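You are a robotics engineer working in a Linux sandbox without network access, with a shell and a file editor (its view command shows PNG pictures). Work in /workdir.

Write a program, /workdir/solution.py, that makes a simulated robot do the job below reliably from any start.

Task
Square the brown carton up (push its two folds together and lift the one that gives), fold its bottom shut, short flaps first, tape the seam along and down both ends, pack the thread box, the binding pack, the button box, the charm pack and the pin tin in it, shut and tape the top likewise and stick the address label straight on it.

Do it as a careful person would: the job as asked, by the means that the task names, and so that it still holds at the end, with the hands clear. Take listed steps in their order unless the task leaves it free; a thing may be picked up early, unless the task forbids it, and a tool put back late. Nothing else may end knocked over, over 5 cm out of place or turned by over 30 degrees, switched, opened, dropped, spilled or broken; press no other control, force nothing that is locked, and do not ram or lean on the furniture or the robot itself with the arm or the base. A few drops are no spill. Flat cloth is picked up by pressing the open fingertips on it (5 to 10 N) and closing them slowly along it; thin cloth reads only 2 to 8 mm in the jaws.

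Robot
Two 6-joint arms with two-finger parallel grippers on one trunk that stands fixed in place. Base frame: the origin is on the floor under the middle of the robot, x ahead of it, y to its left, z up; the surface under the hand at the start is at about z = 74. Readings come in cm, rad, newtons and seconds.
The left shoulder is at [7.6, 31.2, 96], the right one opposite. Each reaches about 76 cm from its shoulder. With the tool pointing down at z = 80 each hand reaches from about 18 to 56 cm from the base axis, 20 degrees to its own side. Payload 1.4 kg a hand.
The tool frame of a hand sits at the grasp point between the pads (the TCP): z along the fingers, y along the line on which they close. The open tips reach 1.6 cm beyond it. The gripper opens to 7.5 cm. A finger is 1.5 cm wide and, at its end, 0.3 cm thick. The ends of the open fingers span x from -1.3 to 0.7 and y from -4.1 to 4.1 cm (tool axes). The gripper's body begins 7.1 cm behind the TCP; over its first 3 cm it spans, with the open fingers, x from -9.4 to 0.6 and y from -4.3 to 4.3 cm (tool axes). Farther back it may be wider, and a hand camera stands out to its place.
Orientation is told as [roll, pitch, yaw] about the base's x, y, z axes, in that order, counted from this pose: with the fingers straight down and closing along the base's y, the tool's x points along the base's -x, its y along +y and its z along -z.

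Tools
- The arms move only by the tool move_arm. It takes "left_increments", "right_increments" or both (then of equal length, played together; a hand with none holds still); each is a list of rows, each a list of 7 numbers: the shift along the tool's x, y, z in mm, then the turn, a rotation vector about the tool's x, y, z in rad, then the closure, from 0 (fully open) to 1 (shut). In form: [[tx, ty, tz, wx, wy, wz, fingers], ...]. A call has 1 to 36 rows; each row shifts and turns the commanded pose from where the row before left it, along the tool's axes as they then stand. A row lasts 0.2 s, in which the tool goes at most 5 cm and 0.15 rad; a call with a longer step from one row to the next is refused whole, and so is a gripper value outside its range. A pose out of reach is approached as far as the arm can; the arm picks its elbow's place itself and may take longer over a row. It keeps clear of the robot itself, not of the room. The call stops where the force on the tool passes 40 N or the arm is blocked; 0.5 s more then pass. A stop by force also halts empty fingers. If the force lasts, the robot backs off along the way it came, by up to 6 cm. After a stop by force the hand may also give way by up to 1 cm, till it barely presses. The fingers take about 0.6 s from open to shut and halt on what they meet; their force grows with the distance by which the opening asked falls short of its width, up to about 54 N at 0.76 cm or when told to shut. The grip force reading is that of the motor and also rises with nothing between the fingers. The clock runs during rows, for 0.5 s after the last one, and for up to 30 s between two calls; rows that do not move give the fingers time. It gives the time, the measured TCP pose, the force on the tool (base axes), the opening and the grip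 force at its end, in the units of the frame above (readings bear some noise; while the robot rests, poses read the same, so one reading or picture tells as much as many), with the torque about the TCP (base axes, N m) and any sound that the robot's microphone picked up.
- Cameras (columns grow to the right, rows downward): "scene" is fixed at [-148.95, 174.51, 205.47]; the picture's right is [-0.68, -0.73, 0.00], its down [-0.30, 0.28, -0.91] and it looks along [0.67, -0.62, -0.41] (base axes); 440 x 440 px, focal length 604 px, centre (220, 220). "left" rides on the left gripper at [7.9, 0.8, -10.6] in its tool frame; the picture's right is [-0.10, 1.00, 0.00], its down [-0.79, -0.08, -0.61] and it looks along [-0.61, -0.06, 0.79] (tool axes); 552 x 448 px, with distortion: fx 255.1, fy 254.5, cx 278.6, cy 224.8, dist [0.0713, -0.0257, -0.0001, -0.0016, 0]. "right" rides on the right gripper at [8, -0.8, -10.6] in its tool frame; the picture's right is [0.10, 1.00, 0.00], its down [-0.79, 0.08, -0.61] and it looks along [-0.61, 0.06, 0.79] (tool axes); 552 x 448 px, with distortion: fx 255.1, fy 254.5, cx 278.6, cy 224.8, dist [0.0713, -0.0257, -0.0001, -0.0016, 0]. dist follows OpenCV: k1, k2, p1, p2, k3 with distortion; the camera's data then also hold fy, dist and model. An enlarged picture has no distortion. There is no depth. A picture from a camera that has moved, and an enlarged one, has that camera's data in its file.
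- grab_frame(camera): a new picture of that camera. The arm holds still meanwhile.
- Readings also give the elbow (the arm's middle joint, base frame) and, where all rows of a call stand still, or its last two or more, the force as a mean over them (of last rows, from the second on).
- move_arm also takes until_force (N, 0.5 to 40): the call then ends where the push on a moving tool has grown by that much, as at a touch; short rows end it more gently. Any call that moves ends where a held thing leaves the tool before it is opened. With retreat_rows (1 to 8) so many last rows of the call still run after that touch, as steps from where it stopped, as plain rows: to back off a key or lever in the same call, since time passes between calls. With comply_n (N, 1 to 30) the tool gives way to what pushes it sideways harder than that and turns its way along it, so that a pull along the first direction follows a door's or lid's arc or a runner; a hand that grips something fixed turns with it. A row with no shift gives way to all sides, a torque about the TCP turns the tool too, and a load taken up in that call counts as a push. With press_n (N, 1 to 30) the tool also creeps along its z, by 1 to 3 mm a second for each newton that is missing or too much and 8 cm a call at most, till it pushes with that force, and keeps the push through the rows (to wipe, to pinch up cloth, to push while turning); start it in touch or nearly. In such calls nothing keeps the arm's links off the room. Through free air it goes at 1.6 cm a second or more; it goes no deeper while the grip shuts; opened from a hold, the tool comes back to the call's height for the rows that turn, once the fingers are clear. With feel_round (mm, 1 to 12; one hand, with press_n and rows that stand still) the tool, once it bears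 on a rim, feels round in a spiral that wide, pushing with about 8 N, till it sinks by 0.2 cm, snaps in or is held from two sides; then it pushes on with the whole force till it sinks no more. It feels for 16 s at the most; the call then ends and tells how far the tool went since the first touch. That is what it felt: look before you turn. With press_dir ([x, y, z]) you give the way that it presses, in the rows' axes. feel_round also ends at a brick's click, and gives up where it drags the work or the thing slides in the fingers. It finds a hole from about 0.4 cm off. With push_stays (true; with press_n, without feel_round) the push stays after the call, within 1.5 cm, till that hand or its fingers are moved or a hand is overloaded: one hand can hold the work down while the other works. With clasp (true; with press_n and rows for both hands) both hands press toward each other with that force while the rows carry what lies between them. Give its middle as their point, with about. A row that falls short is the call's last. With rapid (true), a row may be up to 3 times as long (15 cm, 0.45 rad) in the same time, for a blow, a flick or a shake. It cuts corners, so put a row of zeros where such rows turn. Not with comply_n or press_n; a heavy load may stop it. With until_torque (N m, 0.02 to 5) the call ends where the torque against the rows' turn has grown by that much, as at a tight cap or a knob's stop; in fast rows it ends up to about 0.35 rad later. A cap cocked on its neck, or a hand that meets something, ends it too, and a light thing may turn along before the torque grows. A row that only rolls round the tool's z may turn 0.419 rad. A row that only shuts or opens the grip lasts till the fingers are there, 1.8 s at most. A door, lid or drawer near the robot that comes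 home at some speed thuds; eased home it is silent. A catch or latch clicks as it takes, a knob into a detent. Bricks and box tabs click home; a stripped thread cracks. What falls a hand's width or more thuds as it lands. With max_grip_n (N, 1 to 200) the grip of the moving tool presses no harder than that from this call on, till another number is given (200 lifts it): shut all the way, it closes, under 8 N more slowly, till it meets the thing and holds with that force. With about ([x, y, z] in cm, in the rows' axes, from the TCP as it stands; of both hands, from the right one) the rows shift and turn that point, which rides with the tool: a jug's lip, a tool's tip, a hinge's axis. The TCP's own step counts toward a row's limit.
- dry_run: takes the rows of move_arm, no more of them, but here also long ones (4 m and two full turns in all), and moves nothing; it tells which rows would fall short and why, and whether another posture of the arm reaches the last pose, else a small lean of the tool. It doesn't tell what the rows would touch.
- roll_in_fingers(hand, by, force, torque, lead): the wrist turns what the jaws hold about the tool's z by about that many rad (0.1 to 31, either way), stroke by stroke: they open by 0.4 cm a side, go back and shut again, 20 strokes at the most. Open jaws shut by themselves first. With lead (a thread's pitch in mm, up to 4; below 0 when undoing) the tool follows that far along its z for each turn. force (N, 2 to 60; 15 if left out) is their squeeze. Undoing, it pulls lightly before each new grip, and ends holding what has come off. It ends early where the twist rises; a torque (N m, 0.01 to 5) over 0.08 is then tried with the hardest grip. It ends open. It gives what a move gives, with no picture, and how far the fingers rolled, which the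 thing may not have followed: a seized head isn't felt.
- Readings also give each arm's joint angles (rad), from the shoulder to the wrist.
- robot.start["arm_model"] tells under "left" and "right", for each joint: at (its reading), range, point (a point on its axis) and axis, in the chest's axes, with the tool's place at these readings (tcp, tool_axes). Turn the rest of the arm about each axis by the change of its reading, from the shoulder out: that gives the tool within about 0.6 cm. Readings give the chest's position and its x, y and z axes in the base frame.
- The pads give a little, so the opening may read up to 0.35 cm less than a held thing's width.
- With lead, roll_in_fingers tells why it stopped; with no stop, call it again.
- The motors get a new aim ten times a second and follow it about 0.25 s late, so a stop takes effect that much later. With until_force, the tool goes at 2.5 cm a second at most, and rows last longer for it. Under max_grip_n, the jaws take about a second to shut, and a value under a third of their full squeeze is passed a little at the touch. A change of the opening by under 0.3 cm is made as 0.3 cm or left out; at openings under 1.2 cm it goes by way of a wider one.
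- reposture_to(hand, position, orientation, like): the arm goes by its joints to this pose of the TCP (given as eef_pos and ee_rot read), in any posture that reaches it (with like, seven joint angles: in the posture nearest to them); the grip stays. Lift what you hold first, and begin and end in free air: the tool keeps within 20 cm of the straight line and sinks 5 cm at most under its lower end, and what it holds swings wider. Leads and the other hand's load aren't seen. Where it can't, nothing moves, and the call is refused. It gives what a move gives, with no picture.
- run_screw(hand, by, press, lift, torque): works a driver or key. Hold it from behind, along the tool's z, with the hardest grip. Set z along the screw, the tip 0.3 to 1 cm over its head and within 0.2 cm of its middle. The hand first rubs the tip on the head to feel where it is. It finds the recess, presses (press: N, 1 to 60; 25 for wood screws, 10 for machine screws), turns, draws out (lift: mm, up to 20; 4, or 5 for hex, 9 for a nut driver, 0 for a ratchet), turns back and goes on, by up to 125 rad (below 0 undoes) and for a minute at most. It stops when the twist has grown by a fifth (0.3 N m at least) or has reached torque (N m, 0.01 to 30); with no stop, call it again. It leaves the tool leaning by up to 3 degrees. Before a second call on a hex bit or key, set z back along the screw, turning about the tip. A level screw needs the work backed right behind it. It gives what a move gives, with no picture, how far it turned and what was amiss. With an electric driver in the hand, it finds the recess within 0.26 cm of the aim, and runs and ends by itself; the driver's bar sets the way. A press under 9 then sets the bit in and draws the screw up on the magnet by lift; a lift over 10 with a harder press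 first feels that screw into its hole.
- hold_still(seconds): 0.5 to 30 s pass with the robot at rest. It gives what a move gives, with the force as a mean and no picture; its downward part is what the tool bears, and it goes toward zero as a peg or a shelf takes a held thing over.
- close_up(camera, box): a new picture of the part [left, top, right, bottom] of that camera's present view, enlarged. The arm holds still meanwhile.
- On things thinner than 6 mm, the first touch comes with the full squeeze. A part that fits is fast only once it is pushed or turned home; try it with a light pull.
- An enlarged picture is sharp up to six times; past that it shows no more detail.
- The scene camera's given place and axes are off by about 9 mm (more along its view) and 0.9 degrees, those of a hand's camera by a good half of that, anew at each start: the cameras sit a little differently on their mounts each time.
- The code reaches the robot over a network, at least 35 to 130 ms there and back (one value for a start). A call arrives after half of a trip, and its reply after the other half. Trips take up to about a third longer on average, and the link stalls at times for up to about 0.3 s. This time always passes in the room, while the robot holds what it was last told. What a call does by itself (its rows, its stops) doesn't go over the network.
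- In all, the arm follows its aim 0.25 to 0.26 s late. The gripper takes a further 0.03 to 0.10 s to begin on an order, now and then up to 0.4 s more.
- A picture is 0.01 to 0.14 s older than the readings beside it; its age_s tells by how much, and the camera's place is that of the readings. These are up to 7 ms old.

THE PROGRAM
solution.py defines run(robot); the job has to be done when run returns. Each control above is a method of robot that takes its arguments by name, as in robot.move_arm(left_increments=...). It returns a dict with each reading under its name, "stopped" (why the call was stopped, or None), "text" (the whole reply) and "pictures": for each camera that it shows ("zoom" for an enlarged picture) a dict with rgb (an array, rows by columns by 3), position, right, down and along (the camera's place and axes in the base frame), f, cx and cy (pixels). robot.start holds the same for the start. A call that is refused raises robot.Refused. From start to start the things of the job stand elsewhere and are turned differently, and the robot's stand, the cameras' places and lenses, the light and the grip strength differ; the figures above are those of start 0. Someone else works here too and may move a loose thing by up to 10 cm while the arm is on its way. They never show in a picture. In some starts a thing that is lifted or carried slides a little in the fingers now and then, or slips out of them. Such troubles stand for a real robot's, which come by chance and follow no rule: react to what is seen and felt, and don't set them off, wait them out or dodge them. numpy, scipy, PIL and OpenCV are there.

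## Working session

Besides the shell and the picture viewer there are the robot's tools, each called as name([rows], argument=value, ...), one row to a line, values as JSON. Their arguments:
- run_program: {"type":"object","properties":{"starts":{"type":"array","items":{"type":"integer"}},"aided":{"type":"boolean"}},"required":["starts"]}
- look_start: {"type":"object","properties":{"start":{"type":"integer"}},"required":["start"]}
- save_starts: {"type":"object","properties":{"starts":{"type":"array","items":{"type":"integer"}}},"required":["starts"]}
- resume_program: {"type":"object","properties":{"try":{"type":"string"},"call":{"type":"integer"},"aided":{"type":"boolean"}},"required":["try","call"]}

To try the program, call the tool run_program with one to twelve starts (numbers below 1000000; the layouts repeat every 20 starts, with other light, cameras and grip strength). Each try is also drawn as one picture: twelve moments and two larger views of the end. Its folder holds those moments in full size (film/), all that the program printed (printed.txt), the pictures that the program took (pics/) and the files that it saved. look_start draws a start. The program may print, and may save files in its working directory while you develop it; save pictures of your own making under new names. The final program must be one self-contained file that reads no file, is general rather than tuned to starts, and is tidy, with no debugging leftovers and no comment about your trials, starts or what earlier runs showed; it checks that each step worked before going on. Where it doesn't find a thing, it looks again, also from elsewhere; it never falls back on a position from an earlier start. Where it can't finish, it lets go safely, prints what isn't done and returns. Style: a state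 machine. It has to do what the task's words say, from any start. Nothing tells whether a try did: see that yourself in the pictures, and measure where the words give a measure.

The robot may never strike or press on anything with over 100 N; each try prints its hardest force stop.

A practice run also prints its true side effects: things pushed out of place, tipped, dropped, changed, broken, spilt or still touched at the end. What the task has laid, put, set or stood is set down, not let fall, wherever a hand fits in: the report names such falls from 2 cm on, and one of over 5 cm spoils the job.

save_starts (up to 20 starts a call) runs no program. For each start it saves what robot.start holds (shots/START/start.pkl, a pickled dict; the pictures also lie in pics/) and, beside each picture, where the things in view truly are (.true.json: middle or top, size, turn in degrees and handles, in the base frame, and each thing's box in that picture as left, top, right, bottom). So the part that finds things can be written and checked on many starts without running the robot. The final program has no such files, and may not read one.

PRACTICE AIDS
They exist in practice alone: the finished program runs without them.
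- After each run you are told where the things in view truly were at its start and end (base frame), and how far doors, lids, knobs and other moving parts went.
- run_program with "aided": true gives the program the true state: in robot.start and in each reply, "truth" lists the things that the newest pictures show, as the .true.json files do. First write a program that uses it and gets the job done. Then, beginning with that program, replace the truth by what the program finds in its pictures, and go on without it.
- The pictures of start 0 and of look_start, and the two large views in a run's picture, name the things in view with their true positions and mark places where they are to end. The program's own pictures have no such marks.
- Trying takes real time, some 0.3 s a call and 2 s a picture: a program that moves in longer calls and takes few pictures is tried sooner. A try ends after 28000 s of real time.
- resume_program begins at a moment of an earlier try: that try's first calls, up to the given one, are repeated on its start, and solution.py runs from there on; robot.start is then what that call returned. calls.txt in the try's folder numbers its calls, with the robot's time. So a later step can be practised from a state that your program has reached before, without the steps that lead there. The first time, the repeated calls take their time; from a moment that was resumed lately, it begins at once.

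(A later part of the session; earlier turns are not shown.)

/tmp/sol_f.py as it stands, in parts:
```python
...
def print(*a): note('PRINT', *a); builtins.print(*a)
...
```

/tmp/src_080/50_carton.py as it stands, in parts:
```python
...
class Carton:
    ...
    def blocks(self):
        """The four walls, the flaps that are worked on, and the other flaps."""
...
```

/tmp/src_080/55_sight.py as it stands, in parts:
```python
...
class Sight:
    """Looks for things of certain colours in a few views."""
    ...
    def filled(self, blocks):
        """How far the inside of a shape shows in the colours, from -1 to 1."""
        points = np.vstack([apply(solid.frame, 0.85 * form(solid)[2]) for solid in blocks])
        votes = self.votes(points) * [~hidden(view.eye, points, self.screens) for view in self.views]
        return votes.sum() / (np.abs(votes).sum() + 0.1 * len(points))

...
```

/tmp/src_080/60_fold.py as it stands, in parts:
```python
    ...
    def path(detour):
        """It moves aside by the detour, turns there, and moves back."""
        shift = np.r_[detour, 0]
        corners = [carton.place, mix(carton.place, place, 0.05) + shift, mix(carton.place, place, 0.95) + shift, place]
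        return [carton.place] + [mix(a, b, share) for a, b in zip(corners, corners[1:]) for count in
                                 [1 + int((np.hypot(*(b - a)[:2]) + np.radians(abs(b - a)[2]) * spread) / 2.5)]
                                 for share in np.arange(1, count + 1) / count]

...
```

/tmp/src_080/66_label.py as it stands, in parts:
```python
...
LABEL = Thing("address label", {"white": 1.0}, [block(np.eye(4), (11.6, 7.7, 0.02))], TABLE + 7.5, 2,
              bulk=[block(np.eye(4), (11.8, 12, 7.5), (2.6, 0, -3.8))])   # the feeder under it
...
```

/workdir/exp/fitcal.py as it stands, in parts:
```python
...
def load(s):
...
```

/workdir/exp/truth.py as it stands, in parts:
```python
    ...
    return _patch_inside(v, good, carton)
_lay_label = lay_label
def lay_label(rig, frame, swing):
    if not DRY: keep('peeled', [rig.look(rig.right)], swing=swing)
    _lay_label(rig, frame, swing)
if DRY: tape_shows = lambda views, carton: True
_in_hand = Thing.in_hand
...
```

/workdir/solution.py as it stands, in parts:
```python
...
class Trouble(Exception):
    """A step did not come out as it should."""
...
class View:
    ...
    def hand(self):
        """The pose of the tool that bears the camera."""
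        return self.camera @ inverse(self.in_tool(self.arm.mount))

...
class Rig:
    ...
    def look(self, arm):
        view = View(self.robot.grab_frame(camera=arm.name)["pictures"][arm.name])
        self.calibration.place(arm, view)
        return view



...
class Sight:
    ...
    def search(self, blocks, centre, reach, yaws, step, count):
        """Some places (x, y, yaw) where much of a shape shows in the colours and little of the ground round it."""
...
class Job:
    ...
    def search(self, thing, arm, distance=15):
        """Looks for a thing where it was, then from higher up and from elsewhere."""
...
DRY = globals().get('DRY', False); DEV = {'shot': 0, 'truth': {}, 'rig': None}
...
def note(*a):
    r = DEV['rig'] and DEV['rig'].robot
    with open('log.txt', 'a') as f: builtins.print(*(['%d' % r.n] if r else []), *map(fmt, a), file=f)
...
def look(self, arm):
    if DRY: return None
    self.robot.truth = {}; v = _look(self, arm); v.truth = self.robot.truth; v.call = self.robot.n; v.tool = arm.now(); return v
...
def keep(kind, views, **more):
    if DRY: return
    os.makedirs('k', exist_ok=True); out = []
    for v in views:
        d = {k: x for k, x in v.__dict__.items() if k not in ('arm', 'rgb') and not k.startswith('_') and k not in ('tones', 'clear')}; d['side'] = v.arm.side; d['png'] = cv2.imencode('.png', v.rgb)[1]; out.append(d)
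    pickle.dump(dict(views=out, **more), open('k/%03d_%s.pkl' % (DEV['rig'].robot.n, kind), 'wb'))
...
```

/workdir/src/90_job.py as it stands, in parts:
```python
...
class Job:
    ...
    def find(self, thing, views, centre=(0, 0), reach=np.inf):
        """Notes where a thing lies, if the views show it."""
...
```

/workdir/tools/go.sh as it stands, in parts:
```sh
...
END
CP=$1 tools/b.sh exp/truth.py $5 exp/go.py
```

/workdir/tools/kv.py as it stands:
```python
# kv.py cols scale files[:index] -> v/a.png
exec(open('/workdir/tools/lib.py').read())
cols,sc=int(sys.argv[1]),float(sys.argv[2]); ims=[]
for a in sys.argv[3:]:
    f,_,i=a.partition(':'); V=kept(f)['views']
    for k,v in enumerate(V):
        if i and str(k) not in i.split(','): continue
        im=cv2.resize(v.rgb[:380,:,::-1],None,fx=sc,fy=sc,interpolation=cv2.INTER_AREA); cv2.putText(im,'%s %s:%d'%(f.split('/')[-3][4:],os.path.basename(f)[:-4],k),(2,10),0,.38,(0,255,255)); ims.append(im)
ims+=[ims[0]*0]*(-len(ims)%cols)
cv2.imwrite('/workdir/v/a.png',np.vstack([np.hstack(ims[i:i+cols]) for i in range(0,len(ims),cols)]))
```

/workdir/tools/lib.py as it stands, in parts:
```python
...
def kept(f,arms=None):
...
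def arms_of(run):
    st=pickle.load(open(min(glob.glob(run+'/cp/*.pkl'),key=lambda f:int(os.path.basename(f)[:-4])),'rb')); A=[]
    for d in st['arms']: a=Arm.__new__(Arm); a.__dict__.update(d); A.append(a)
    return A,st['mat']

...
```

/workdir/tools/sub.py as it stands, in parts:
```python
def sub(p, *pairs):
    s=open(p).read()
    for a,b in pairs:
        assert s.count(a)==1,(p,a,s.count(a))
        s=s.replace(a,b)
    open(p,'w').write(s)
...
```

```bash
cd /workdir && cat src/60_fold.py
```

```text
# ---------------------------------------------------------------- handling the carton

FLAT_PLACE = (39.5, -17.0, 90.0)    # x, y and heading where it is squared up,
LYING_PLACE = (39.8, -8.5, 90.0)    # where it lies on its side,
SHORTS_PLACE = (43.4, -9.2, 145.5)  # where the short flaps of its bottom are in reach,
TAPING_PLACE = (43.9, -8.7, 149.0)  # where the other flaps are folded and taped,
PACKING_PLACE = (42.8, -7.2, 150.0)  # where it is packed
LABEL_PLACE = (42.0, -4.5, 170.0)   # and where it gets its label
CARTON_WEIGHT = 1.3
MAT_FRICTION = 0.4


def lean_axes(frame, along=0.0, across=0.0, yaw=0.0):
    """Fingers down, with the wrist leant toward the frame's x by along and toward its y by across."""
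    return frame[:3, :3] @ about(X, -across) @ about(Y, along) @ about(Z, yaw) @ DOWN


def touch(frame, point, axes, force=(0, 0, 0), opening=None):
    """A waypoint with the fingertips at a point of a frame, pushing with a force in its axes."""
    return Way(tool_at(apply(frame, point), axes, FINGERTIP), opening, frame[:3, :3] @ force)


def together(steps):
    return {arm: [step[arm] for step in steps] for arm in steps[0]}


def lift_off(rig, arms, offset=(0, 0, 3)):
    """Ends the hands' push and lifts them."""
    rig.move({arm: [Way(arm.goal), shifted(arm.goal, offset)] for arm in arms}, speed=6)


def drag(rig, carton, place):
    """Slides the carton over the mat under two fingertips; it is flat, or its long flaps are bent inward."""
    spread, aside, top = (10.5, 0.0, TABLE + 1.0) if carton.lying else (7.5, -3.2, carton.frame[2, 3] + LID)
    press, clear = (9.0, 3.0) if min(carton.flaps) > 80 or carton.lying else (12.0, 7.0)
    others = FURNITURE[1:] + [b for name, blocks in rig.things.items() if name != "carton" for b in blocks]
    rim = outline(carton.but(place=(0, 0, 0)).blocks()[4:])[::3]

    def path(detour):
        """It moves aside by the detour, turns there, and moves back."""
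        shift = np.r_[detour, 0]
        corners = [carton.place, mix(carton.place, place, 0.05) + shift, mix(carton.place, place, 0.95) + shift, place]
        return [carton.place] + [mix(a, b, share) for a, b in zip(corners, corners[1:]) for count in
                                 [1 + int((np.hypot(*(b - a)[:2]) + np.radians(abs(b - a)[2]) * spread) / 2.5)]
                                 for share in np.arange(1, count + 1) / count]

    def merit(detour):
        points = np.vstack([apply(flat_pose(*at[:2], 0, at[2]), rim) for at in path(detour)[1:-1]])
        return min(distance_to_blocks(np.c_[points, np.zeros(len(points))], others), 1.5) - 0.05 * np.hypot(*detour)

    def tips(at):
        return {arm: apply(flat_pose(*at[:2], top, at[2]), (arm.side * spread, arm.side * aside, 0)) for arm in rig.arms}

    def hands(at, rise, force, toward=None):
        ways = {}
        for arm, point in tips(at).items():
            pull = 0 if toward is None else MAT_FRICTION * force * unit(point - tips(toward)[arm] + 1e-6)
            axes = hand_axes(-15 * arm.side, 12, -15 * arm.side)
            ways[arm] = touch(np.eye(4), point + rise * Z, axes, pull - force * Z, 0)
        return ways

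    detour = max(product(np.arange(-4.5, 2, 1.5), np.arange(-4.5, 5, 1.5)), key=merit)
    note("drag", detour, merit(detour))
    places = path(detour)
    rig.go(hands(places[0], clear, 0))
    rig.move(together([hands(places[0], clear - 3, 0), hands(places[0], 0, press)]), speed=4)
    rig.insist([hands(at, 0, press, before) for before, at in zip(places, places[1:])], most=3, speed=5, level=True)
    rig.move(together([hands(place, 0, press), hands(place, clear - 3, 0), hands(place, clear, 0)]), speed=5)
    return carton.but(place=place)


def square_up(rig, carton):
    """Pushes the two folds together, lifts the one that gives, and bends it past square so that it stays."""
    left, right = rig.arms
    side = WIDTH - 2 * CARD
    wall = carton.blocks()[2].frame
    frame = flat_pose(*wall[:2, 3], TABLE, carton.place[2] - 90)
    stop, hinge = np.array([0, 11.7, 0.2]), np.array([0, -11.7, 0.4])
    tip, left_axes = (-0.1, 0, TIP), frame[:3, :3] @ hand_axes(0, 0, -45)

    def at(degrees, force, roll=0, steep=None, bite=1.0, back=0.0):
        fold = hinge + (side - 0.1) * about(X, -degrees) @ -Y
        line = unit(fold - stop)
        press = line if steep is None else about(X, -steep) @ -Y
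        axes = frame[:3, :3] @ hand_axes(0, min(0.27 * degrees, -roll, 33), roll)
        point = (-0.1, 0, TIP - bite)
        return {left: Way(tool_at(apply(frame, stop + back * Y), left_axes, tip), 0,
                          frame[:3, :3] @ (line * (1, 1, 0) * force - 2 * Z * (force > 0)), tip),
                right: Way(tool_at(apply(frame, fold + back * press), axes, point), 0,
                           frame[:3, :3] @ (-press * force), point)}

    opened = 90 - carton.shear
    lifting = [(30, 9, 0), (45, 6, -10), (60, 5, -20), (75, 4, -30), (90, 4, -40)]
    if opened < 15:
        start = at(0, 0, bite=0.2, back=1.3)
    else:
        start = at(opened, 0, np.interp(opened, (30, 90), (0, -40)), back=1.5)
    rig.go({arm: Way(shifted(way.tool, 5 * Z), 0) for arm, way in start.items()})
    rig.move(start, speed=8)
    if opened < 15:
        breaking = ((2, 3), (5, 16), (8, 20), (12, 18), (20, 13))
        rig.move(together([at(degrees, force, bite=0.5) for degrees, force in breaking]), speed=4, spin=10)
    rig.move(together([at(*step) for step in lifting if step[0] > opened] + [at(97, 6, -45, 70)]), speed=6, spin=20)
    rig.move({left: [shifted(left.goal, (0, 5, 6)), shifted(left.goal, (0, 22, 16))]})
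    rig.move({right: [at(*step, 80)[right] for step in ((105, 6, -45), (120, 5, -40), (135, 4, -35))]}, speed=6, spin=20)
    rig.wait(6)
    rig.move({right: [at(degrees, force, -40, 80)[right] for degrees, force in ((120, 1), (100, 0), (85, 0))]},
             speed=6, spin=20)
    rig.move({right: shifted(right.goal, (0, -5, 6))})
    return carton.but(place=(*wall[:2, 3], carton.place[2]), shear=0.0)


def pinch_flap(rig, hand):
    rig.grip({hand: 0}, max_grip_n=200)
    note("flap", hand.opening)
    if hand.opening < 0.1:
        raise Trouble("the hand missed the flap")


def stand_up(rig, carton, place):
    """Pinches the upper long flap of the lying carton and stands it on its far end."""
    hand = rig.left
    standing = carton.but(place=place, lying=False)
    offset = inverse(carton.frame) @ carton.blocks()[7].frame
    grip = pose(apply(offset, (0, 2, 0)) + 3 * X, lean_axes(np.eye(4), 55, 0, 180))
    edge = carton.frame @ pose((0, WIDTH / 2, -carton.depth))

    def tipped(degrees):
        return edge @ pose(axes=about(X, degrees)) @ inverse(edge) @ carton.frame

    def rising(degrees):
        return pose((tipped(degrees) @ grip)[:3, 3], (tipped(22) @ grip)[:3, :3])

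    def carrying(share, lift):
        frame = between(tipped(22), standing.frame, share)
        frame[2, 3] = TABLE + carton.depth * abs(frame[2, 2]) + WIDTH / 2 * abs(frame[2, 1]) + lift
        return frame @ grip

    rig.go({hand: Way(rising(0) @ pose((0, 0, -5.5)), 4), rig.right: rest_pose(rig.right)})
    rig.move({hand: rising(0)}, speed=6)
    rig.move({hand: [Way(rising(degrees), opening) for degrees, opening in ((0, 2.4), (8, 1.9), (16, 1.3), (22, 1.2))]},
             speed=6)
    pinch_flap(rig, hand)
    hand.load = (CARTON_WEIGHT, apply(inverse(grip), (0, 0, 0)))
    rig.move({hand: [carrying(0, 1.5)] + [carrying(share, 2) for share in (0.25, 0.5, 0.75, 1)]}, speed=8, spin=22, rest=2)
    rig.move({hand: carrying(1, 0)}, speed=3)
    hand.load = None
    rig.grip({hand: 3.5})
    back = carrying(1, 0) @ pose((0, 0, -5.5))
    rig.move({hand: [back, shifted(back @ pose((0, 0, -1)), 4 * Z)]})
    return standing


def shift(rig, carton, place):
    """Pinches a long flap of the standing carton and slides it to another place."""
    moved = carton.but(place=place)
    motion = moved.frame @ inverse(carton.frame)
    back = pose((0, 0, -5.5))

    def room(option):
        arm, tool = option
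        tools = tool, tool @ back, motion @ tool, motion @ tool @ back
        reach = min(arm.solve(at)[1] for at in tools)
        return min(10 * reach, *(rig.clearance(arm, at, 3.5, skip=("carton",), alone=True) for at in tools), 3)

    grips = [(arm, flap @ pose((np.sign(lean) * 2, 2, 0), lean_axes(pose(axes=about(X, -90)), lean, 0, yaw)))
             for arm in rig.arms for flap, _, _ in carton.blocks()[7:5:-1] for lean in (35, -35, 50, -50, 15, -15)
             for yaw in (0, 180)]
    hand, tool = max(grips, key=room)
    note("shift", hand.name, room((hand, tool)), tool[:3, 3], tool[:3, 2])
    rig.go({hand: Way(tool @ back, 3.5), rig.other(hand): rest_pose(rig.other(hand))})
    rig.move({hand: tool}, speed=6)
    pinch_flap(rig, hand)
    rig.insist([{hand: Way(motion @ tool)}], most=3, within=0.3, level=True, speed=4, spin=12)
    rig.grip({hand: 3.5})
    rig.move({hand: motion @ tool @ back})
    return moved


def clasp(rig, frame, force, across, clear=0.0, along=(30, 22)):
    """Waypoints with the two hands' tips against the end walls, at the origin of a frame."""
    return {arm: touch(frame, (arm.side * (LENGTH / 2 + clear), 0, 0), lean_axes(frame, lean * arm.side, tilt, -90),
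                       (-arm.side * force, 0, 0), 0) for arm, lean, tilt in zip(rig.arms, along, across)}


def slide(rig, carton, place):
    """Takes the lying carton by its end walls and slides it to another place."""
    def hands(share, force, clear=0.0):
        at = mix(carton.place, place, share)
        return clasp(rig, flat_pose(*at[:2], TABLE + 9, at[2]), force, (-5, -5), clear)

    rig.go(hands(0, 0, 2.5))
    rig.move(together([hands(0, 0), hands(0, 5)]), speed=5)
    rig.move(together([hands(1, 5), hands(1, 0), hands(1, 0, 2.5)]), speed=4, spin=12)
    return carton.but(place=place)


def lay_over(rig, carton):
    """Lifts the carton off its open flaps by its end walls, lets it swing, and lays it on its side."""
    radius, foot, force = WIDTH / 2 + 5, 13.9, 8.0
    start = carton.frame @ pose((0, 5, 0.8))
    end = flat_pose(41.5, -8.5, TABLE + radius, 90)

    def rolled(degrees):
        cos, sin = np.cos(np.radians(degrees)), np.sin(np.radians(degrees))
        return end @ pose((0, radius * sin + foot * (1 - cos), radius * (cos - 1) + foot * sin + 0.2))

    high = rolled(22)
    high[2, 3] = TABLE + 20.5
    midway = between(start, high, 0.5)
    midway[2, 3] = TABLE + 20.3

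    def lead(steps, **options):
        rig.move(together([clasp(rig, *step) for step in steps]), **options)

    rig.go(clasp(rig, start, 0, (30, 42), 2.5))
    lead([(start, 0, (30, 42)), (start, force, (30, 42))], speed=5)
    lead([(shifted(start, 3 * Z), force, (30, 42)), (midway, force, (25, 30))], speed=7, spin=20, rest=2)
    lead([(high, force, (10, 10)), (high, force, (-12, -12))], speed=7, spin=20, rest=2)
    lead([(rolled(25), force, (-12, -12)), (rolled(12), force, (-12, -12)), (rolled(0), 0.8 * force, (-10, -10))], speed=4)
    lead([(end, 0, (-10, -10)), (end, 0, (-5, -5), 2.5)], speed=4)
    return Carton(LYING_PLACE, True, under=SHUT)


# ---------------------------------------------------------------- folding flaps

SHORT_STAGES = (0, 55, 92, 142)    # degrees of a short flap, for which the next three hold
SHORT_LEVER, SHORT_OFFSET = (6.5, 6.3, 5.3, 4.1), (3.0, 3.2, 3.8, 4.7)
SHORT_LEAN = {"left": ((38, -5, -91), (21, -1, -92), (16, -1, -93), (15, -2, -92)),
              "right": ((-10, 25, -55), (-10, 17, -87), (-4, 3, -86), (0, -2, -89))}
LONG_STEPS = ((0, 6.8), (8, 6.8), (18, 6.8), (30, 6.8), (45, 6.7), (60, 6.6), (75, 6.3), (91, 5.9))  # degrees, lever
LONG_LEAN = {"left": ((26, -40, 148), (24, 2, 148)), "right": ((2, 32, -162), (0, 5, -162))}
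STOP_LEAN = {"left": (22, -35, 148), "right": (10, 44, 155)}


def flap_point(outward, degrees, lever, off):
    """A point on the outer face of a flap, or so far off it."""
    hinge, half = (SHORT_HINGE, (LENGTH - CARD) / 2) if outward[0] else (LONG_HINGE, (WIDTH - CARD) / 2)
    cos, sin = np.cos(np.radians(degrees)), np.sin(np.radians(degrees))
    return outward * (half - lever * sin + off * cos) + Z * (hinge + lever * cos + off * sin)


def flap_force(outward, degrees, lever):
    """The push that bends a flap's crease."""
    moment = (28.0 if outward[0] else 42.0) * min(1, degrees / 15 + 0.1)
    return -(outward * np.cos(np.radians(degrees)) + Z * np.sin(np.radians(degrees))) * moment / lever


def fold_short_flaps(rig, carton):
    """Bends both short flaps at once, far past level, so that they spring back to level only."""
    def at(degrees, off=0.4, share=1.0):
        ways = {}
        for arm in rig.arms:
            outward = arm.side * X
            lever, offset, *lean = (np.interp(degrees, SHORT_STAGES, column) for column in
                                    (SHORT_LEVER, SHORT_OFFSET, *zip(*SHORT_LEAN[arm.name])))
            ways[arm] = touch(carton.frame, flap_point(outward, degrees, lever, off) + offset * Y,
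                              lean_axes(carton.frame, *lean), share * flap_force(outward, degrees, lever), 0)
        return ways

    rig.go(at(0, 2.5, 0))
    for stretch in ((0, 10, 22), (45, 68), (88, 105), (125, 144, 144)):
        rig.insist([at(degrees) for degrees in stretch], most=3, tries=1, speed=6)
    rig.wait(6)
    rig.move(together([at(115, share=0.4), at(88, share=0), at(80, 3, 0)]), speed=8)
    return carton.but(shear=0.0, flaps=(85, 85, *carton.flaps[2:]))


def fold_long_flap(rig, carton, mover):
    """Bends the long flap on one hand's side down once, while the other hand keeps the carton from sliding."""
    frame, stopper, outward = carton.frame, rig.other(mover), -mover.side * Y
    own, facing = (3, 2) if mover is rig.left else (2, 3)
    stop_height = LONG_HINGE + 3.5 if carton.flaps[facing] < 15 else 4.2

    def pushing(degrees, lever, off=0.4, share=1.0):
        force = share * flap_force(outward, degrees, lever)
        cos, sin = np.cos(np.radians(degrees)), np.sin(np.radians(degrees))
        rubbing = -0.3 * np.linalg.norm(force) * cos * (Z * cos - outward * sin)
        return touch(frame, flap_point(outward, degrees, lever, off),
                     lean_axes(frame, *mix(*LONG_LEAN[mover.name], degrees / 90)), force + rubbing, 0)

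    def stopping(off, force):
        return touch(frame, -outward * (WIDTH / 2 + 0.25 + off) + stop_height * Z,
                     lean_axes(frame, *STOP_LEAN[stopper.name]), force * (outward - 0.2 * Z), 0)

    rig.go({mover: pushing(0, 6.8, 2, 0), stopper: stopping(2, 0)})
    rig.insist([{mover: pushing(*step), stopper: stopping(0, -0.85 * flap_force(outward, *step) @ outward)}
                for step in LONG_STEPS], speed=6)
    rig.wait(3)
    rig.move({stopper: stopping(2, 0), mover: [pushing(70, 6, share=0.3), pushing(50, 6, share=0), pushing(45, 6, 3, 0)]},
             speed=8)
    flaps = carton.flaps.copy()
    flaps[own] = 50
    return carton.but(flaps=flaps)
```

```bash
cd /workdir && cat src/64_pack.py src/66_label.py tools/build.py
```

```text
# ---------------------------------------------------------------- packing

FLOOR = TABLE + 2 * CARD
OVER_GOODS = 4.8   # height over the floor at which the fingertips clear what is packed
RELEASE_ROLL = 14.0
BOARD_THICKNESS = 0.6
BOARD = Thing("order board", {"wood": 1.0, "card": 0.3, "white": 0.7, "yellow": 0.5, "red": 0.5, "pink": 0.5, "blue": 0.5,
                              "green": 0.5}, [block(np.eye(4), (20, 26, BOARD_THICKNESS))], TABLE + BOARD_THICKNESS / 2, 2)


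def pitch_at(along):
    """The lean with which the hand fits between the short flaps while its fingertips are low down at a place."""
    return np.interp(along, (-8.2, -7.2, -6.45, -5.2, -3.75), (42, 37, 33, 25, 16))


class Good(Thing):
    """One of the things to pack."""

    def __init__(self, name, colours, size, turns, slot, ahead, rear=-np.inf):
        shape = [block(np.eye(4), size, sides=max(turns, 4))]
        super().__init__(name, {**colours, "white": 0.75}, shape, TABLE + size[2] / 2, turns, size[1])
        self.size = size
        self.slot = slot      # where it is set down: x and y in the carton's frame, and height over its floor
        self.ahead = ahead    # how far from its middle the fingertips take it
        self.rear = rear      # how far back it may reach without being in the way
        pitch = pitch_at(slot[0] - ahead)
        self.tips = 0.45 * (1 + np.sin(np.radians(pitch)))   # height of the fingertips over its foot
        self.grip = tool_at((ahead, 0, self.tips - size[2] / 2), hand_axes(0, pitch, 0), FINGERTIP)
        self.spheres = np.array([(*((np.array(size) / 2 - 1) * (a, b, -1)), 1) for a in (-1, 0, 1) for b in (-1, 1)])


GOODS = (Good("thread box", {"blue": 1}, (9.2, 5.0, 3.1), 2, (-0.2, 3.5, 0), 3.6, -3.5),
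         Good("binding pack", {"green": 1, "light green": 1}, (9.5, 4.5, 2.0), 2, (0.0, -3.4, 0), 3.8, -3.5),
         Good("button box", {"yellow": 1}, (6.8, 4.2, 2.6), 2, (-7.4, -3.4, 0), -0.9),
         Good("charm pack", {"pink": 1, "red": 0.6, "yellow": 0.5}, (5.6, 5.6, 2.4), 4, (-1.2, -3.1, 2.0), 2.2),
         Good("pin tin", {"red": 1, "pink": 0.8}, (5.4, 5.4, 2.3), 24, (-7.2, 3.2, 0), -0.3))
INSIDE_LOOK = pose((3.4, 1.2, 12), hand_axes(220, 8, -10))   # in the carton's frame
ENTRY = ((22, 40, -5, 0), (18.5, 34, -5.3, 0), (12.5, 28, -6, 0), (10, 27, -5.9, 0), (7.5, 27, -5.5, 0.3))


def best_grasp(rig, good, frame):
    """The waypoint that takes a thing with most room to spare."""
    hand, options = rig.left, []
    for spin, lean in product(np.arange(good.turns) * 360 / good.turns, (0, 8, -8, 16, -16)):
        tool = frame @ pose(axes=about(Z, spin) @ about(X, lean)) @ good.grip
        tool = shifted(tool, 2.4 * abs(np.sin(np.radians(lean))) * Z)
        reach = min(hand.solve(shifted(tool, rise * Z))[1] for rise in (0, 7))
        for opening in (JAW, good.width + 1.2) if reach > 0.03 else ():
            room = rig.clearance(hand, shifted(tool, 0.8 * Z), opening, skip=(good.name, BOARD.name), alone=True)
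            merit = min(room, 0.8) + 4 * min(reach, 0.25) - 0.03 * abs(lean) - 0.002 * abs(wrap(heading(tool) - 90))
            if room > -0.3:
                options.append((merit + 0.4 * (opening == JAW), Way(tool, opening)))
    if not options:
        raise Trouble("the hand cannot get at the " + good.name)
    return max(options, key=lambda option: option[0])[1]


def take_good(rig, good, grasp):
    hand = rig.left
    rig.go({hand: Way(shifted(grasp.tool, 5 * Z), grasp.opening)})
    rig.insist([{hand: grasp}], most=3, speed=7, rest=1)
    note("grasp", hand.miss(), hand.push)
    if hand.miss()[2] < -0.9:
        raise Trouble("a finger landed on the " + good.name)
    rig.seize(hand, good, 30)
    hand.hold(good, good.grip, carried(inverse(good.grip), good.spheres))
    rig.lift(hand)


def within(carton, good, height, pitch, along, aside, opening=None):
    """A waypoint with the fingertips so high over the carton's floor, and a share of the way aside to a thing's slot."""
    axes = carton.frame[:3, :3] @ about(X, RELEASE_ROLL * np.sign(good.slot[1]) * aside) @ hand_axes(180, pitch, 0)
    return touch(carton.frame, (along, aside * good.slot[1], FLOOR - carton.frame[2, 3] + height), axes, opening=opening)


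def crossing(carton, good):
    """Tool poses beside the carton and over it, so high that a thing clears the flaps even if it swings down."""
    rise = max(good.size[0] / 2 + abs(good.ahead) - 2.5, 0)
    over = within(carton, good, ENTRY[0][0] + rise, ENTRY[0][1] + 2 * rise, *ENTRY[0][2:]).tool
    return [shifted(over, -15 * carton.frame[:3, 1]), over]


def draw_out(rig, carton, good):
    """Lifts the left hand clear of the goods, and threads it out from there."""
    hand = rig.left
    height = apply(hand.goal, FINGERTIP)[2] - FLOOR
    ways = [within(carton, good, *step, None if hand.holding or step is ENTRY[-1] else 3.5)
            for step in ENTRY[::-1] if step[0] > height + 0.5]
    ways += crossing(carton, good)[::-1] if hand.holding else []
    rig.move({hand: [shifted(hand.goal, max(OVER_GOODS - height, 0) * Z)] + ways}, speed=10, spin=25, max_grip_n=30)


def put_good(rig, good, carton):
    """Threads a thing in between the flaps and, unless it has swung down in the fingers, sets it in its slot.

    A long one first touches down short of the edge of the inner flap, which turns it level if it droops a little.
    """
    def low(rise, back):
        along = good.slot[0] - good.ahead - back
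        rests = good.slot[2] + good.tips + good.width / 2 * np.sin(np.radians(RELEASE_ROLL))
        return within(carton, good, rests + rise, pitch_at(along), along, 1)

    hand, entry = rig.left, [within(carton, good, *step) for step in ENTRY]
    beside, over = crossing(carton, good)
    rig.go({hand: beside})
    rig.move({hand: [over] + entry[:3]}, speed=12, spin=30)
    slide = good.in_hand(rig.look(hand), good.grip)
    if abs(slide[3]) > 25:
        hand.allow_for_slide(slid(good.grip, slide))
        raise Trouble("the %s has swung down in the fingers" % good.name)
    steps = ((3.6, 1.6), (0.9, 1.6), (1.5, 0), (0, 0)) if good.ahead > 3 else ((3.6 - good.slot[2], 0), (0, 0))
    rig.move({hand: entry[3:] + [low(*steps[0])]}, speed=8, spin=25, rest=1)
    rig.move({hand: [low(*step) for step in steps[1:]]}, speed=4, spin=25, rest=2, max_grip_n=10)
    note("down", hand.miss(), hand.opening)
    hand.hold(None)
    rig.grip({hand: good.width + 0.9})
    draw_out(rig, carton, good)


def shove_good(rig, good, carton):
    """Pushes a long thing on from behind, which makes room for a short one."""
    def behind(rise, along, aside=1.0):
        return within(carton, good, good.size[2] - 1.2 + rise, pitch_at(along), along, aside)

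    hand, entry = rig.left, [within(carton, good, *step, 2) for step in ENTRY]
    rig.go({hand: entry[0]})
    rig.move({hand: entry[1:] + [behind(2.8, -6, 0.9), behind(2.4, -8, 0.9)]}, speed=8, spin=25, rest=1)
    rig.move({hand: behind(0, -8)}, speed=5)
    rig.move({hand: [behind(0, -6), behind(0, -3.8)]}, speed=4, rest=1)
    draw_out(rig, carton, good)


def patch_inside(view, good, carton):
    """The places (x, y in the carton's frame, 16 to a square cm) where a view shows a thing's colour in the carton."""
    level = FLOOR - carton.frame[2, 3] + good.slot[2] + good.size[2]
    places = np.array(list(product(np.arange(-11, 11.1, 0.25), np.arange(-7.5, 7.6, 0.25), [level])))
    points = apply(carton.frame, places)
    votes = Sight([view], dict([*good.colours.items()][:1])).votes(points)[0]
    return places[(votes > 0) & ~hidden(view.eye, points, carton.blocks()), :2]


# ---------------------------------------------------------------- the label

# Its frame lies in its middle, with x pointing away from the end that overhangs the feeder.
LABEL_LENGTH = 11.4
LABEL = Thing("address label", {"white": 1.0}, [block(np.eye(4), (11.6, 7.7, 0.02))], TABLE + 7.5, 2,
              bulk=[block(np.eye(4), (11.8, 12, 7.5), (2.6, 0, -3.8))])   # the feeder under it
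LABEL_PINCH = -4.3
LABEL_ON_CARTON = flat_pose(0, 3.9, LONG_HINGE + CARD / 2, 180)   # beside the seam


def pinch(frame, swing, along=LABEL_PINCH, rise=0.0, back=0.0):
    """The tool's pose with one finger under the label and one over it; the arm is swung aside by so many degrees."""
    axes = about(Z, swing) @ about(Y, 22) @ np.array([-Y, -Z, X]).T
    return frame @ tool_at((along, 0, rise) - back * about(Z, swing) @ X, axes, FINGERTIP)


def take_label(rig, frame):
    """Pinches the label's free end and peels it off; returns the swing of the grip."""
    hand = rig.right

    def room(swing):
        return min(min(rig.clearance(hand, pinch(frame, swing, back=back), 3, skip=(LABEL.name,)), 2.0) for back in (0, 4))

    swing = max((0, 6, -6, 12, -12, 18), key=room)
    rig.go({hand: Way(pinch(frame, swing, back=4.2), 3)})
    rig.move({hand: pinch(frame, swing)}, speed=4, rest=1)
    rig.grip({hand: 0})
    rig.move({hand: [pinch(frame, swing, rise=9), pinch(frame, swing, rise=12, back=1.5)]}, speed=4)
    note("label", swing, hand.opening)
    hand.hold(LABEL, pinch(np.eye(4), swing), np.vstack([beads((x, 0, 2), (x, 2.5, 11.5), 1, 5) for x in (-3.3, -0.3, 2.7)]))
    return swing


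def on_label(frame, x, y, rise, force=0.0):
    return touch(frame, (x, y, rise), frame[:3, :3] @ hand_axes(80, -13, -18), -force * Z, 0)


def lay_label(rig, frame, swing):
    """Sets the label's far end down first, and lets go of the near end while the left hand holds it."""
    left, right = rig.arms
    free = LABEL_LENGTH / 2 - LABEL_PINCH + 0.25

    def held(degrees):
        return pinch(frame, swing, LABEL_LENGTH / 2 - free * np.cos(np.radians(degrees)), free * np.sin(np.radians(degrees)))

    rig.go({right: shifted(held(35), 4 * Z)}, speed=12)
    for degrees in (35, 25, 12, 3.5):
        rig.move({right: held(degrees)}, speed=3, rest=1)
    right.hold(None)
    rig.go({left: on_label(frame, 2, 0, 3)})
    rig.move({left: [on_label(frame, 2, 0, 0.3), on_label(frame, 2, 0, 0.3, 10)]}, speed=4)
    rig.move({right: Way(held(4), 1.2)}, rest=2)
    rig.move({right: [pinch(frame, swing, rise=1, back=1), pinch(frame, swing, rise=1, back=5)]}, speed=3)
    rig.move({right: pinch(frame, swing, rise=5, back=8)})
    lift_off(rig, [left])
    rig.go({arm: rest_pose(arm) for arm in rig.arms})


def press_label(rig, frame):
    """Dabs the label down all over; rubbing it would drag the carton along."""
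    spots = [(x, y * (-1) ** row) for row, x in enumerate(np.linspace(4.7, -4.7, 6)) for y in (-2.5, 0, 2.5)]
    rig.go({rig.left: on_label(frame, *spots[0], 3)})
    rig.move({rig.left: [on_label(frame, *spot, rise, force) for spot in spots
                         for rise, force in ((1.3, 0), (0.3, 8), (0.3, 8), (1.3, 0))]}, speed=6)
    lift_off(rig, [rig.left])
import sys,glob,re,os,base64,zlib
src=''.join(open(f).read() for f in sorted(glob.glob('/workdir/src/*.py')))
extra=sys.argv[1:]
if extra: src+=''.join(open(f).read() for f in ['/workdir/exp/dev.py']+extra)
else: src=re.sub(r'(?m)^ *note\(.*\n','',src)
src=src.rstrip()+'\n'
if os.environ.get('CP'):
    run,n=os.environ['CP'].split(':'); f=glob.glob(f'/workdir/runs/{run}*/cp/{n}.pkl')[0]
    src+='\nSTATE=%r\n'%base64.b64encode(zlib.compress(open(f,'rb').read()))
compile(src,'solution.py','exec')
open('/workdir/solution.py','w').write(src)
```

```bash
cd /workdir && python3 tools/kv.py 4 0.5 $(ls runs/080_start*/k/*peeled.pkl | head -12)
```

```text
(no output)
```

View /workdir/v/a.png

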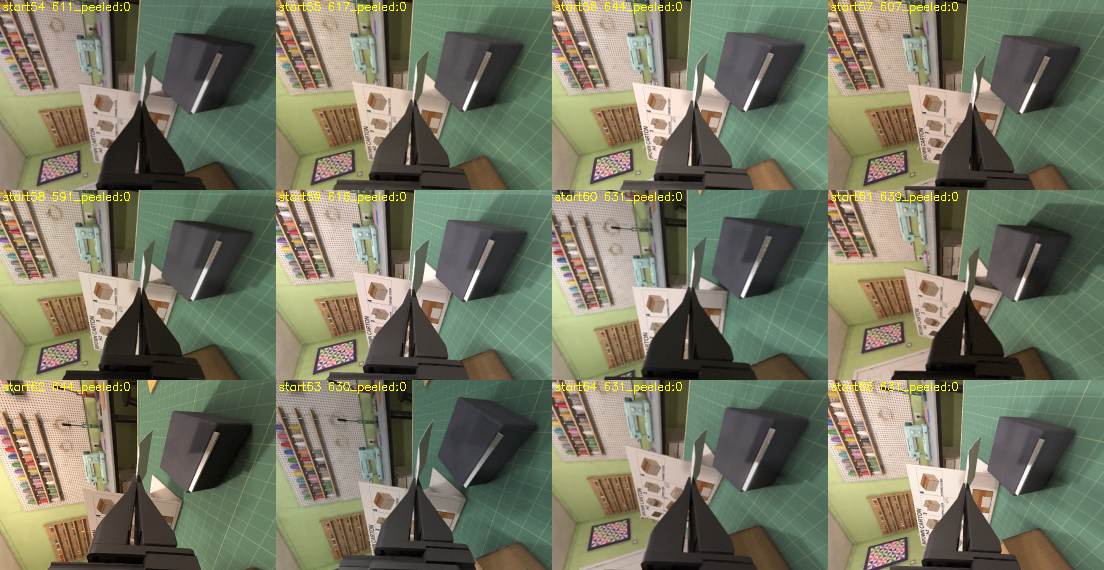

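```bash
cd /workdir && python3 - <<'E'
exec(open('tools/lib.py').read())
for run in sorted(glob.glob('runs/080_start*')+glob.glob('runs/077_start*')):
    fs=glob.glob(run+'/k/*peeled.pkl')
    if not fs: continue
    A,_=arms_of(run); v=kept(fs[0],A)['views'][0]
    n=int(os.path.basename(fs[0])[:3]); cp=max((f for f in glob.glob(run+'/cp/*.pkl') if int(os.path.basename(f)[:-4])>n),key=lambda f:-int(os.path.basename(f)[:-4]))
    fr=pickle.load(open(cp,'rb'))['job']['places'][LABEL.name]
    fv=sorted(f for f in glob.glob(run+'/k/*find.pkl') if int(os.path.basename(f)[:3])<n)[-1]; w=kept(fv,A)['views'][0]
    print(run[-2:], '%.2f %.2f'%(Sight([v],LABEL.colours).filled(LABEL.blocks(fr)),Sight([w],LABEL.colours).filled(LABEL.blocks(fr))),end=' | ')
E
```

```text
42 -0.86 0.88 | 43 -0.86 0.90 | 45 -0.80 0.90 | 46 -0.83 0.90 | 47 -0.83 0.91 | 48 -0.86 0.91 | 49 -0.83 0.90 | 50 -0.79 0.90 | 51 -0.85 0.90 | 52 -0.85 0.90 | 53 -0.85 0.90 | 54 -0.85 0.90 | 55 -0.85 0.91 | 56 -0.84 0.91 | 57 -0.84 0.91 | 58 -0.85 0.91 | 59 -0.81 0.90 | 60 -0.85 0.90 | 61 -0.75 0.90 | 62 -0.85 0.91 | 63 -0.85 0.90 | 64 -0.85 0.90 | 65 -0.86 0.90 | 
```

```bash
cd /workdir && python3 - <<'E'
exec(open('tools/sub.py').read())
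sub('src/66_label.py',
('''    note("label", swing, hand.opening)
''','''    note("label", swing, hand.opening)
    if label_shows(rig.look(hand), frame):
        raise Trouble("the label has not come off the feeder")
'''),
('''def take_label(rig, frame):''','''def label_shows(view, frame):
    return Sight([view], LABEL.colours).filled(LABEL.blocks(frame)) > 0


def take_label(rig, frame):'''))
s=open('exp/truth.py').read()
s=s.replace('''_lay_label = lay_label
def lay_label(rig, frame, swing):
    if not DRY: keep('peeled', [rig.look(rig.right)], swing=swing)
    _lay_label(rig, frame, swing)
''','''if DRY: label_shows = lambda view, frame: False
''')
open('exp/truth.py','w').write(s)
E
python3 tools/build.py; awk 'length>120 {print FILENAME":"FNR": "length}' src/*.py | tr '\n' ' '; python3 -m pyflakes solution.py 2>&1 | head; python3 - <<'E'
import ast,re,collections
src=open('/workdir/solution.py').read(); t=ast.parse(src)
names=collections.Counter(re.findall(r'\w+',re.sub(r'(?s)""".*?"""|#[^\n]*','',src)))
print('once:',[n for n,c in names.items() if c==1 and (re.search(r'(def |class |self\.|view\.)%s\b'%n,src) or re.search(r'(?m)^\W*(\w+, )*%s(, \w+)* ='%n,src))])
for f in ast.walk(t):
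    if isinstance(f,ast.FunctionDef):
        st={n.id for n in ast.walk(f) if isinstance(n,ast.Name) and isinstance(n.ctx,ast.Store)}|{a.arg for a in f.args.args}
        ld={n.id for n in ast.walk(f) if isinstance(n,ast.Name) and isinstance(n.ctx,ast.Load)}
        u=st-ld-{'_','self'}
        if u: print(f.name,u)
st={n.attr for n in ast.walk(t) if isinstance(n,ast.Attribute) and isinstance(n.ctx,ast.Store)}; ld={n.attr for n in ast.walk(t) if isinstance(n,ast.Attribute) and isinstance(n.ctx,ast.Load)}
print('attrs',st-ld); print(len(src.split('\n')))
E
```

```text
src/30_view.py:234: 121 src/30_view.py:257: 121 src/55_sight.py:257: 126 src/60_fold.py:54: 121 src/60_fold.py:107: 121 src/60_fold.py:147: 123 src/60_fold.py:222: 123 src/60_fold.py:292: 122 src/62_gun.py:20: 121 src/62_gun.py:22: 126 src/62_gun.py:67: 127 src/62_gun.py:79: 125 src/62_gun.py:88: 121 src/62_gun.py:144: 189 src/64_pack.py:9: 122 src/64_pack.py:10: 123 src/64_pack.py:73: 121 src/64_pack.py:75: 121 src/66_label.py:28: 123 src/66_label.py:38: 125 src/66_label.py:52: 125 src/90_job.py:120: 125 src/90_job.py:149: 129 src/90_job.py:161: 123 src/90_job.py:222: 122 src/90_job.py:298: 124 
python3.13: No module named pyflakes
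once: ['on_level']
lifted {'room'}
attrs {'force'}
2354
```

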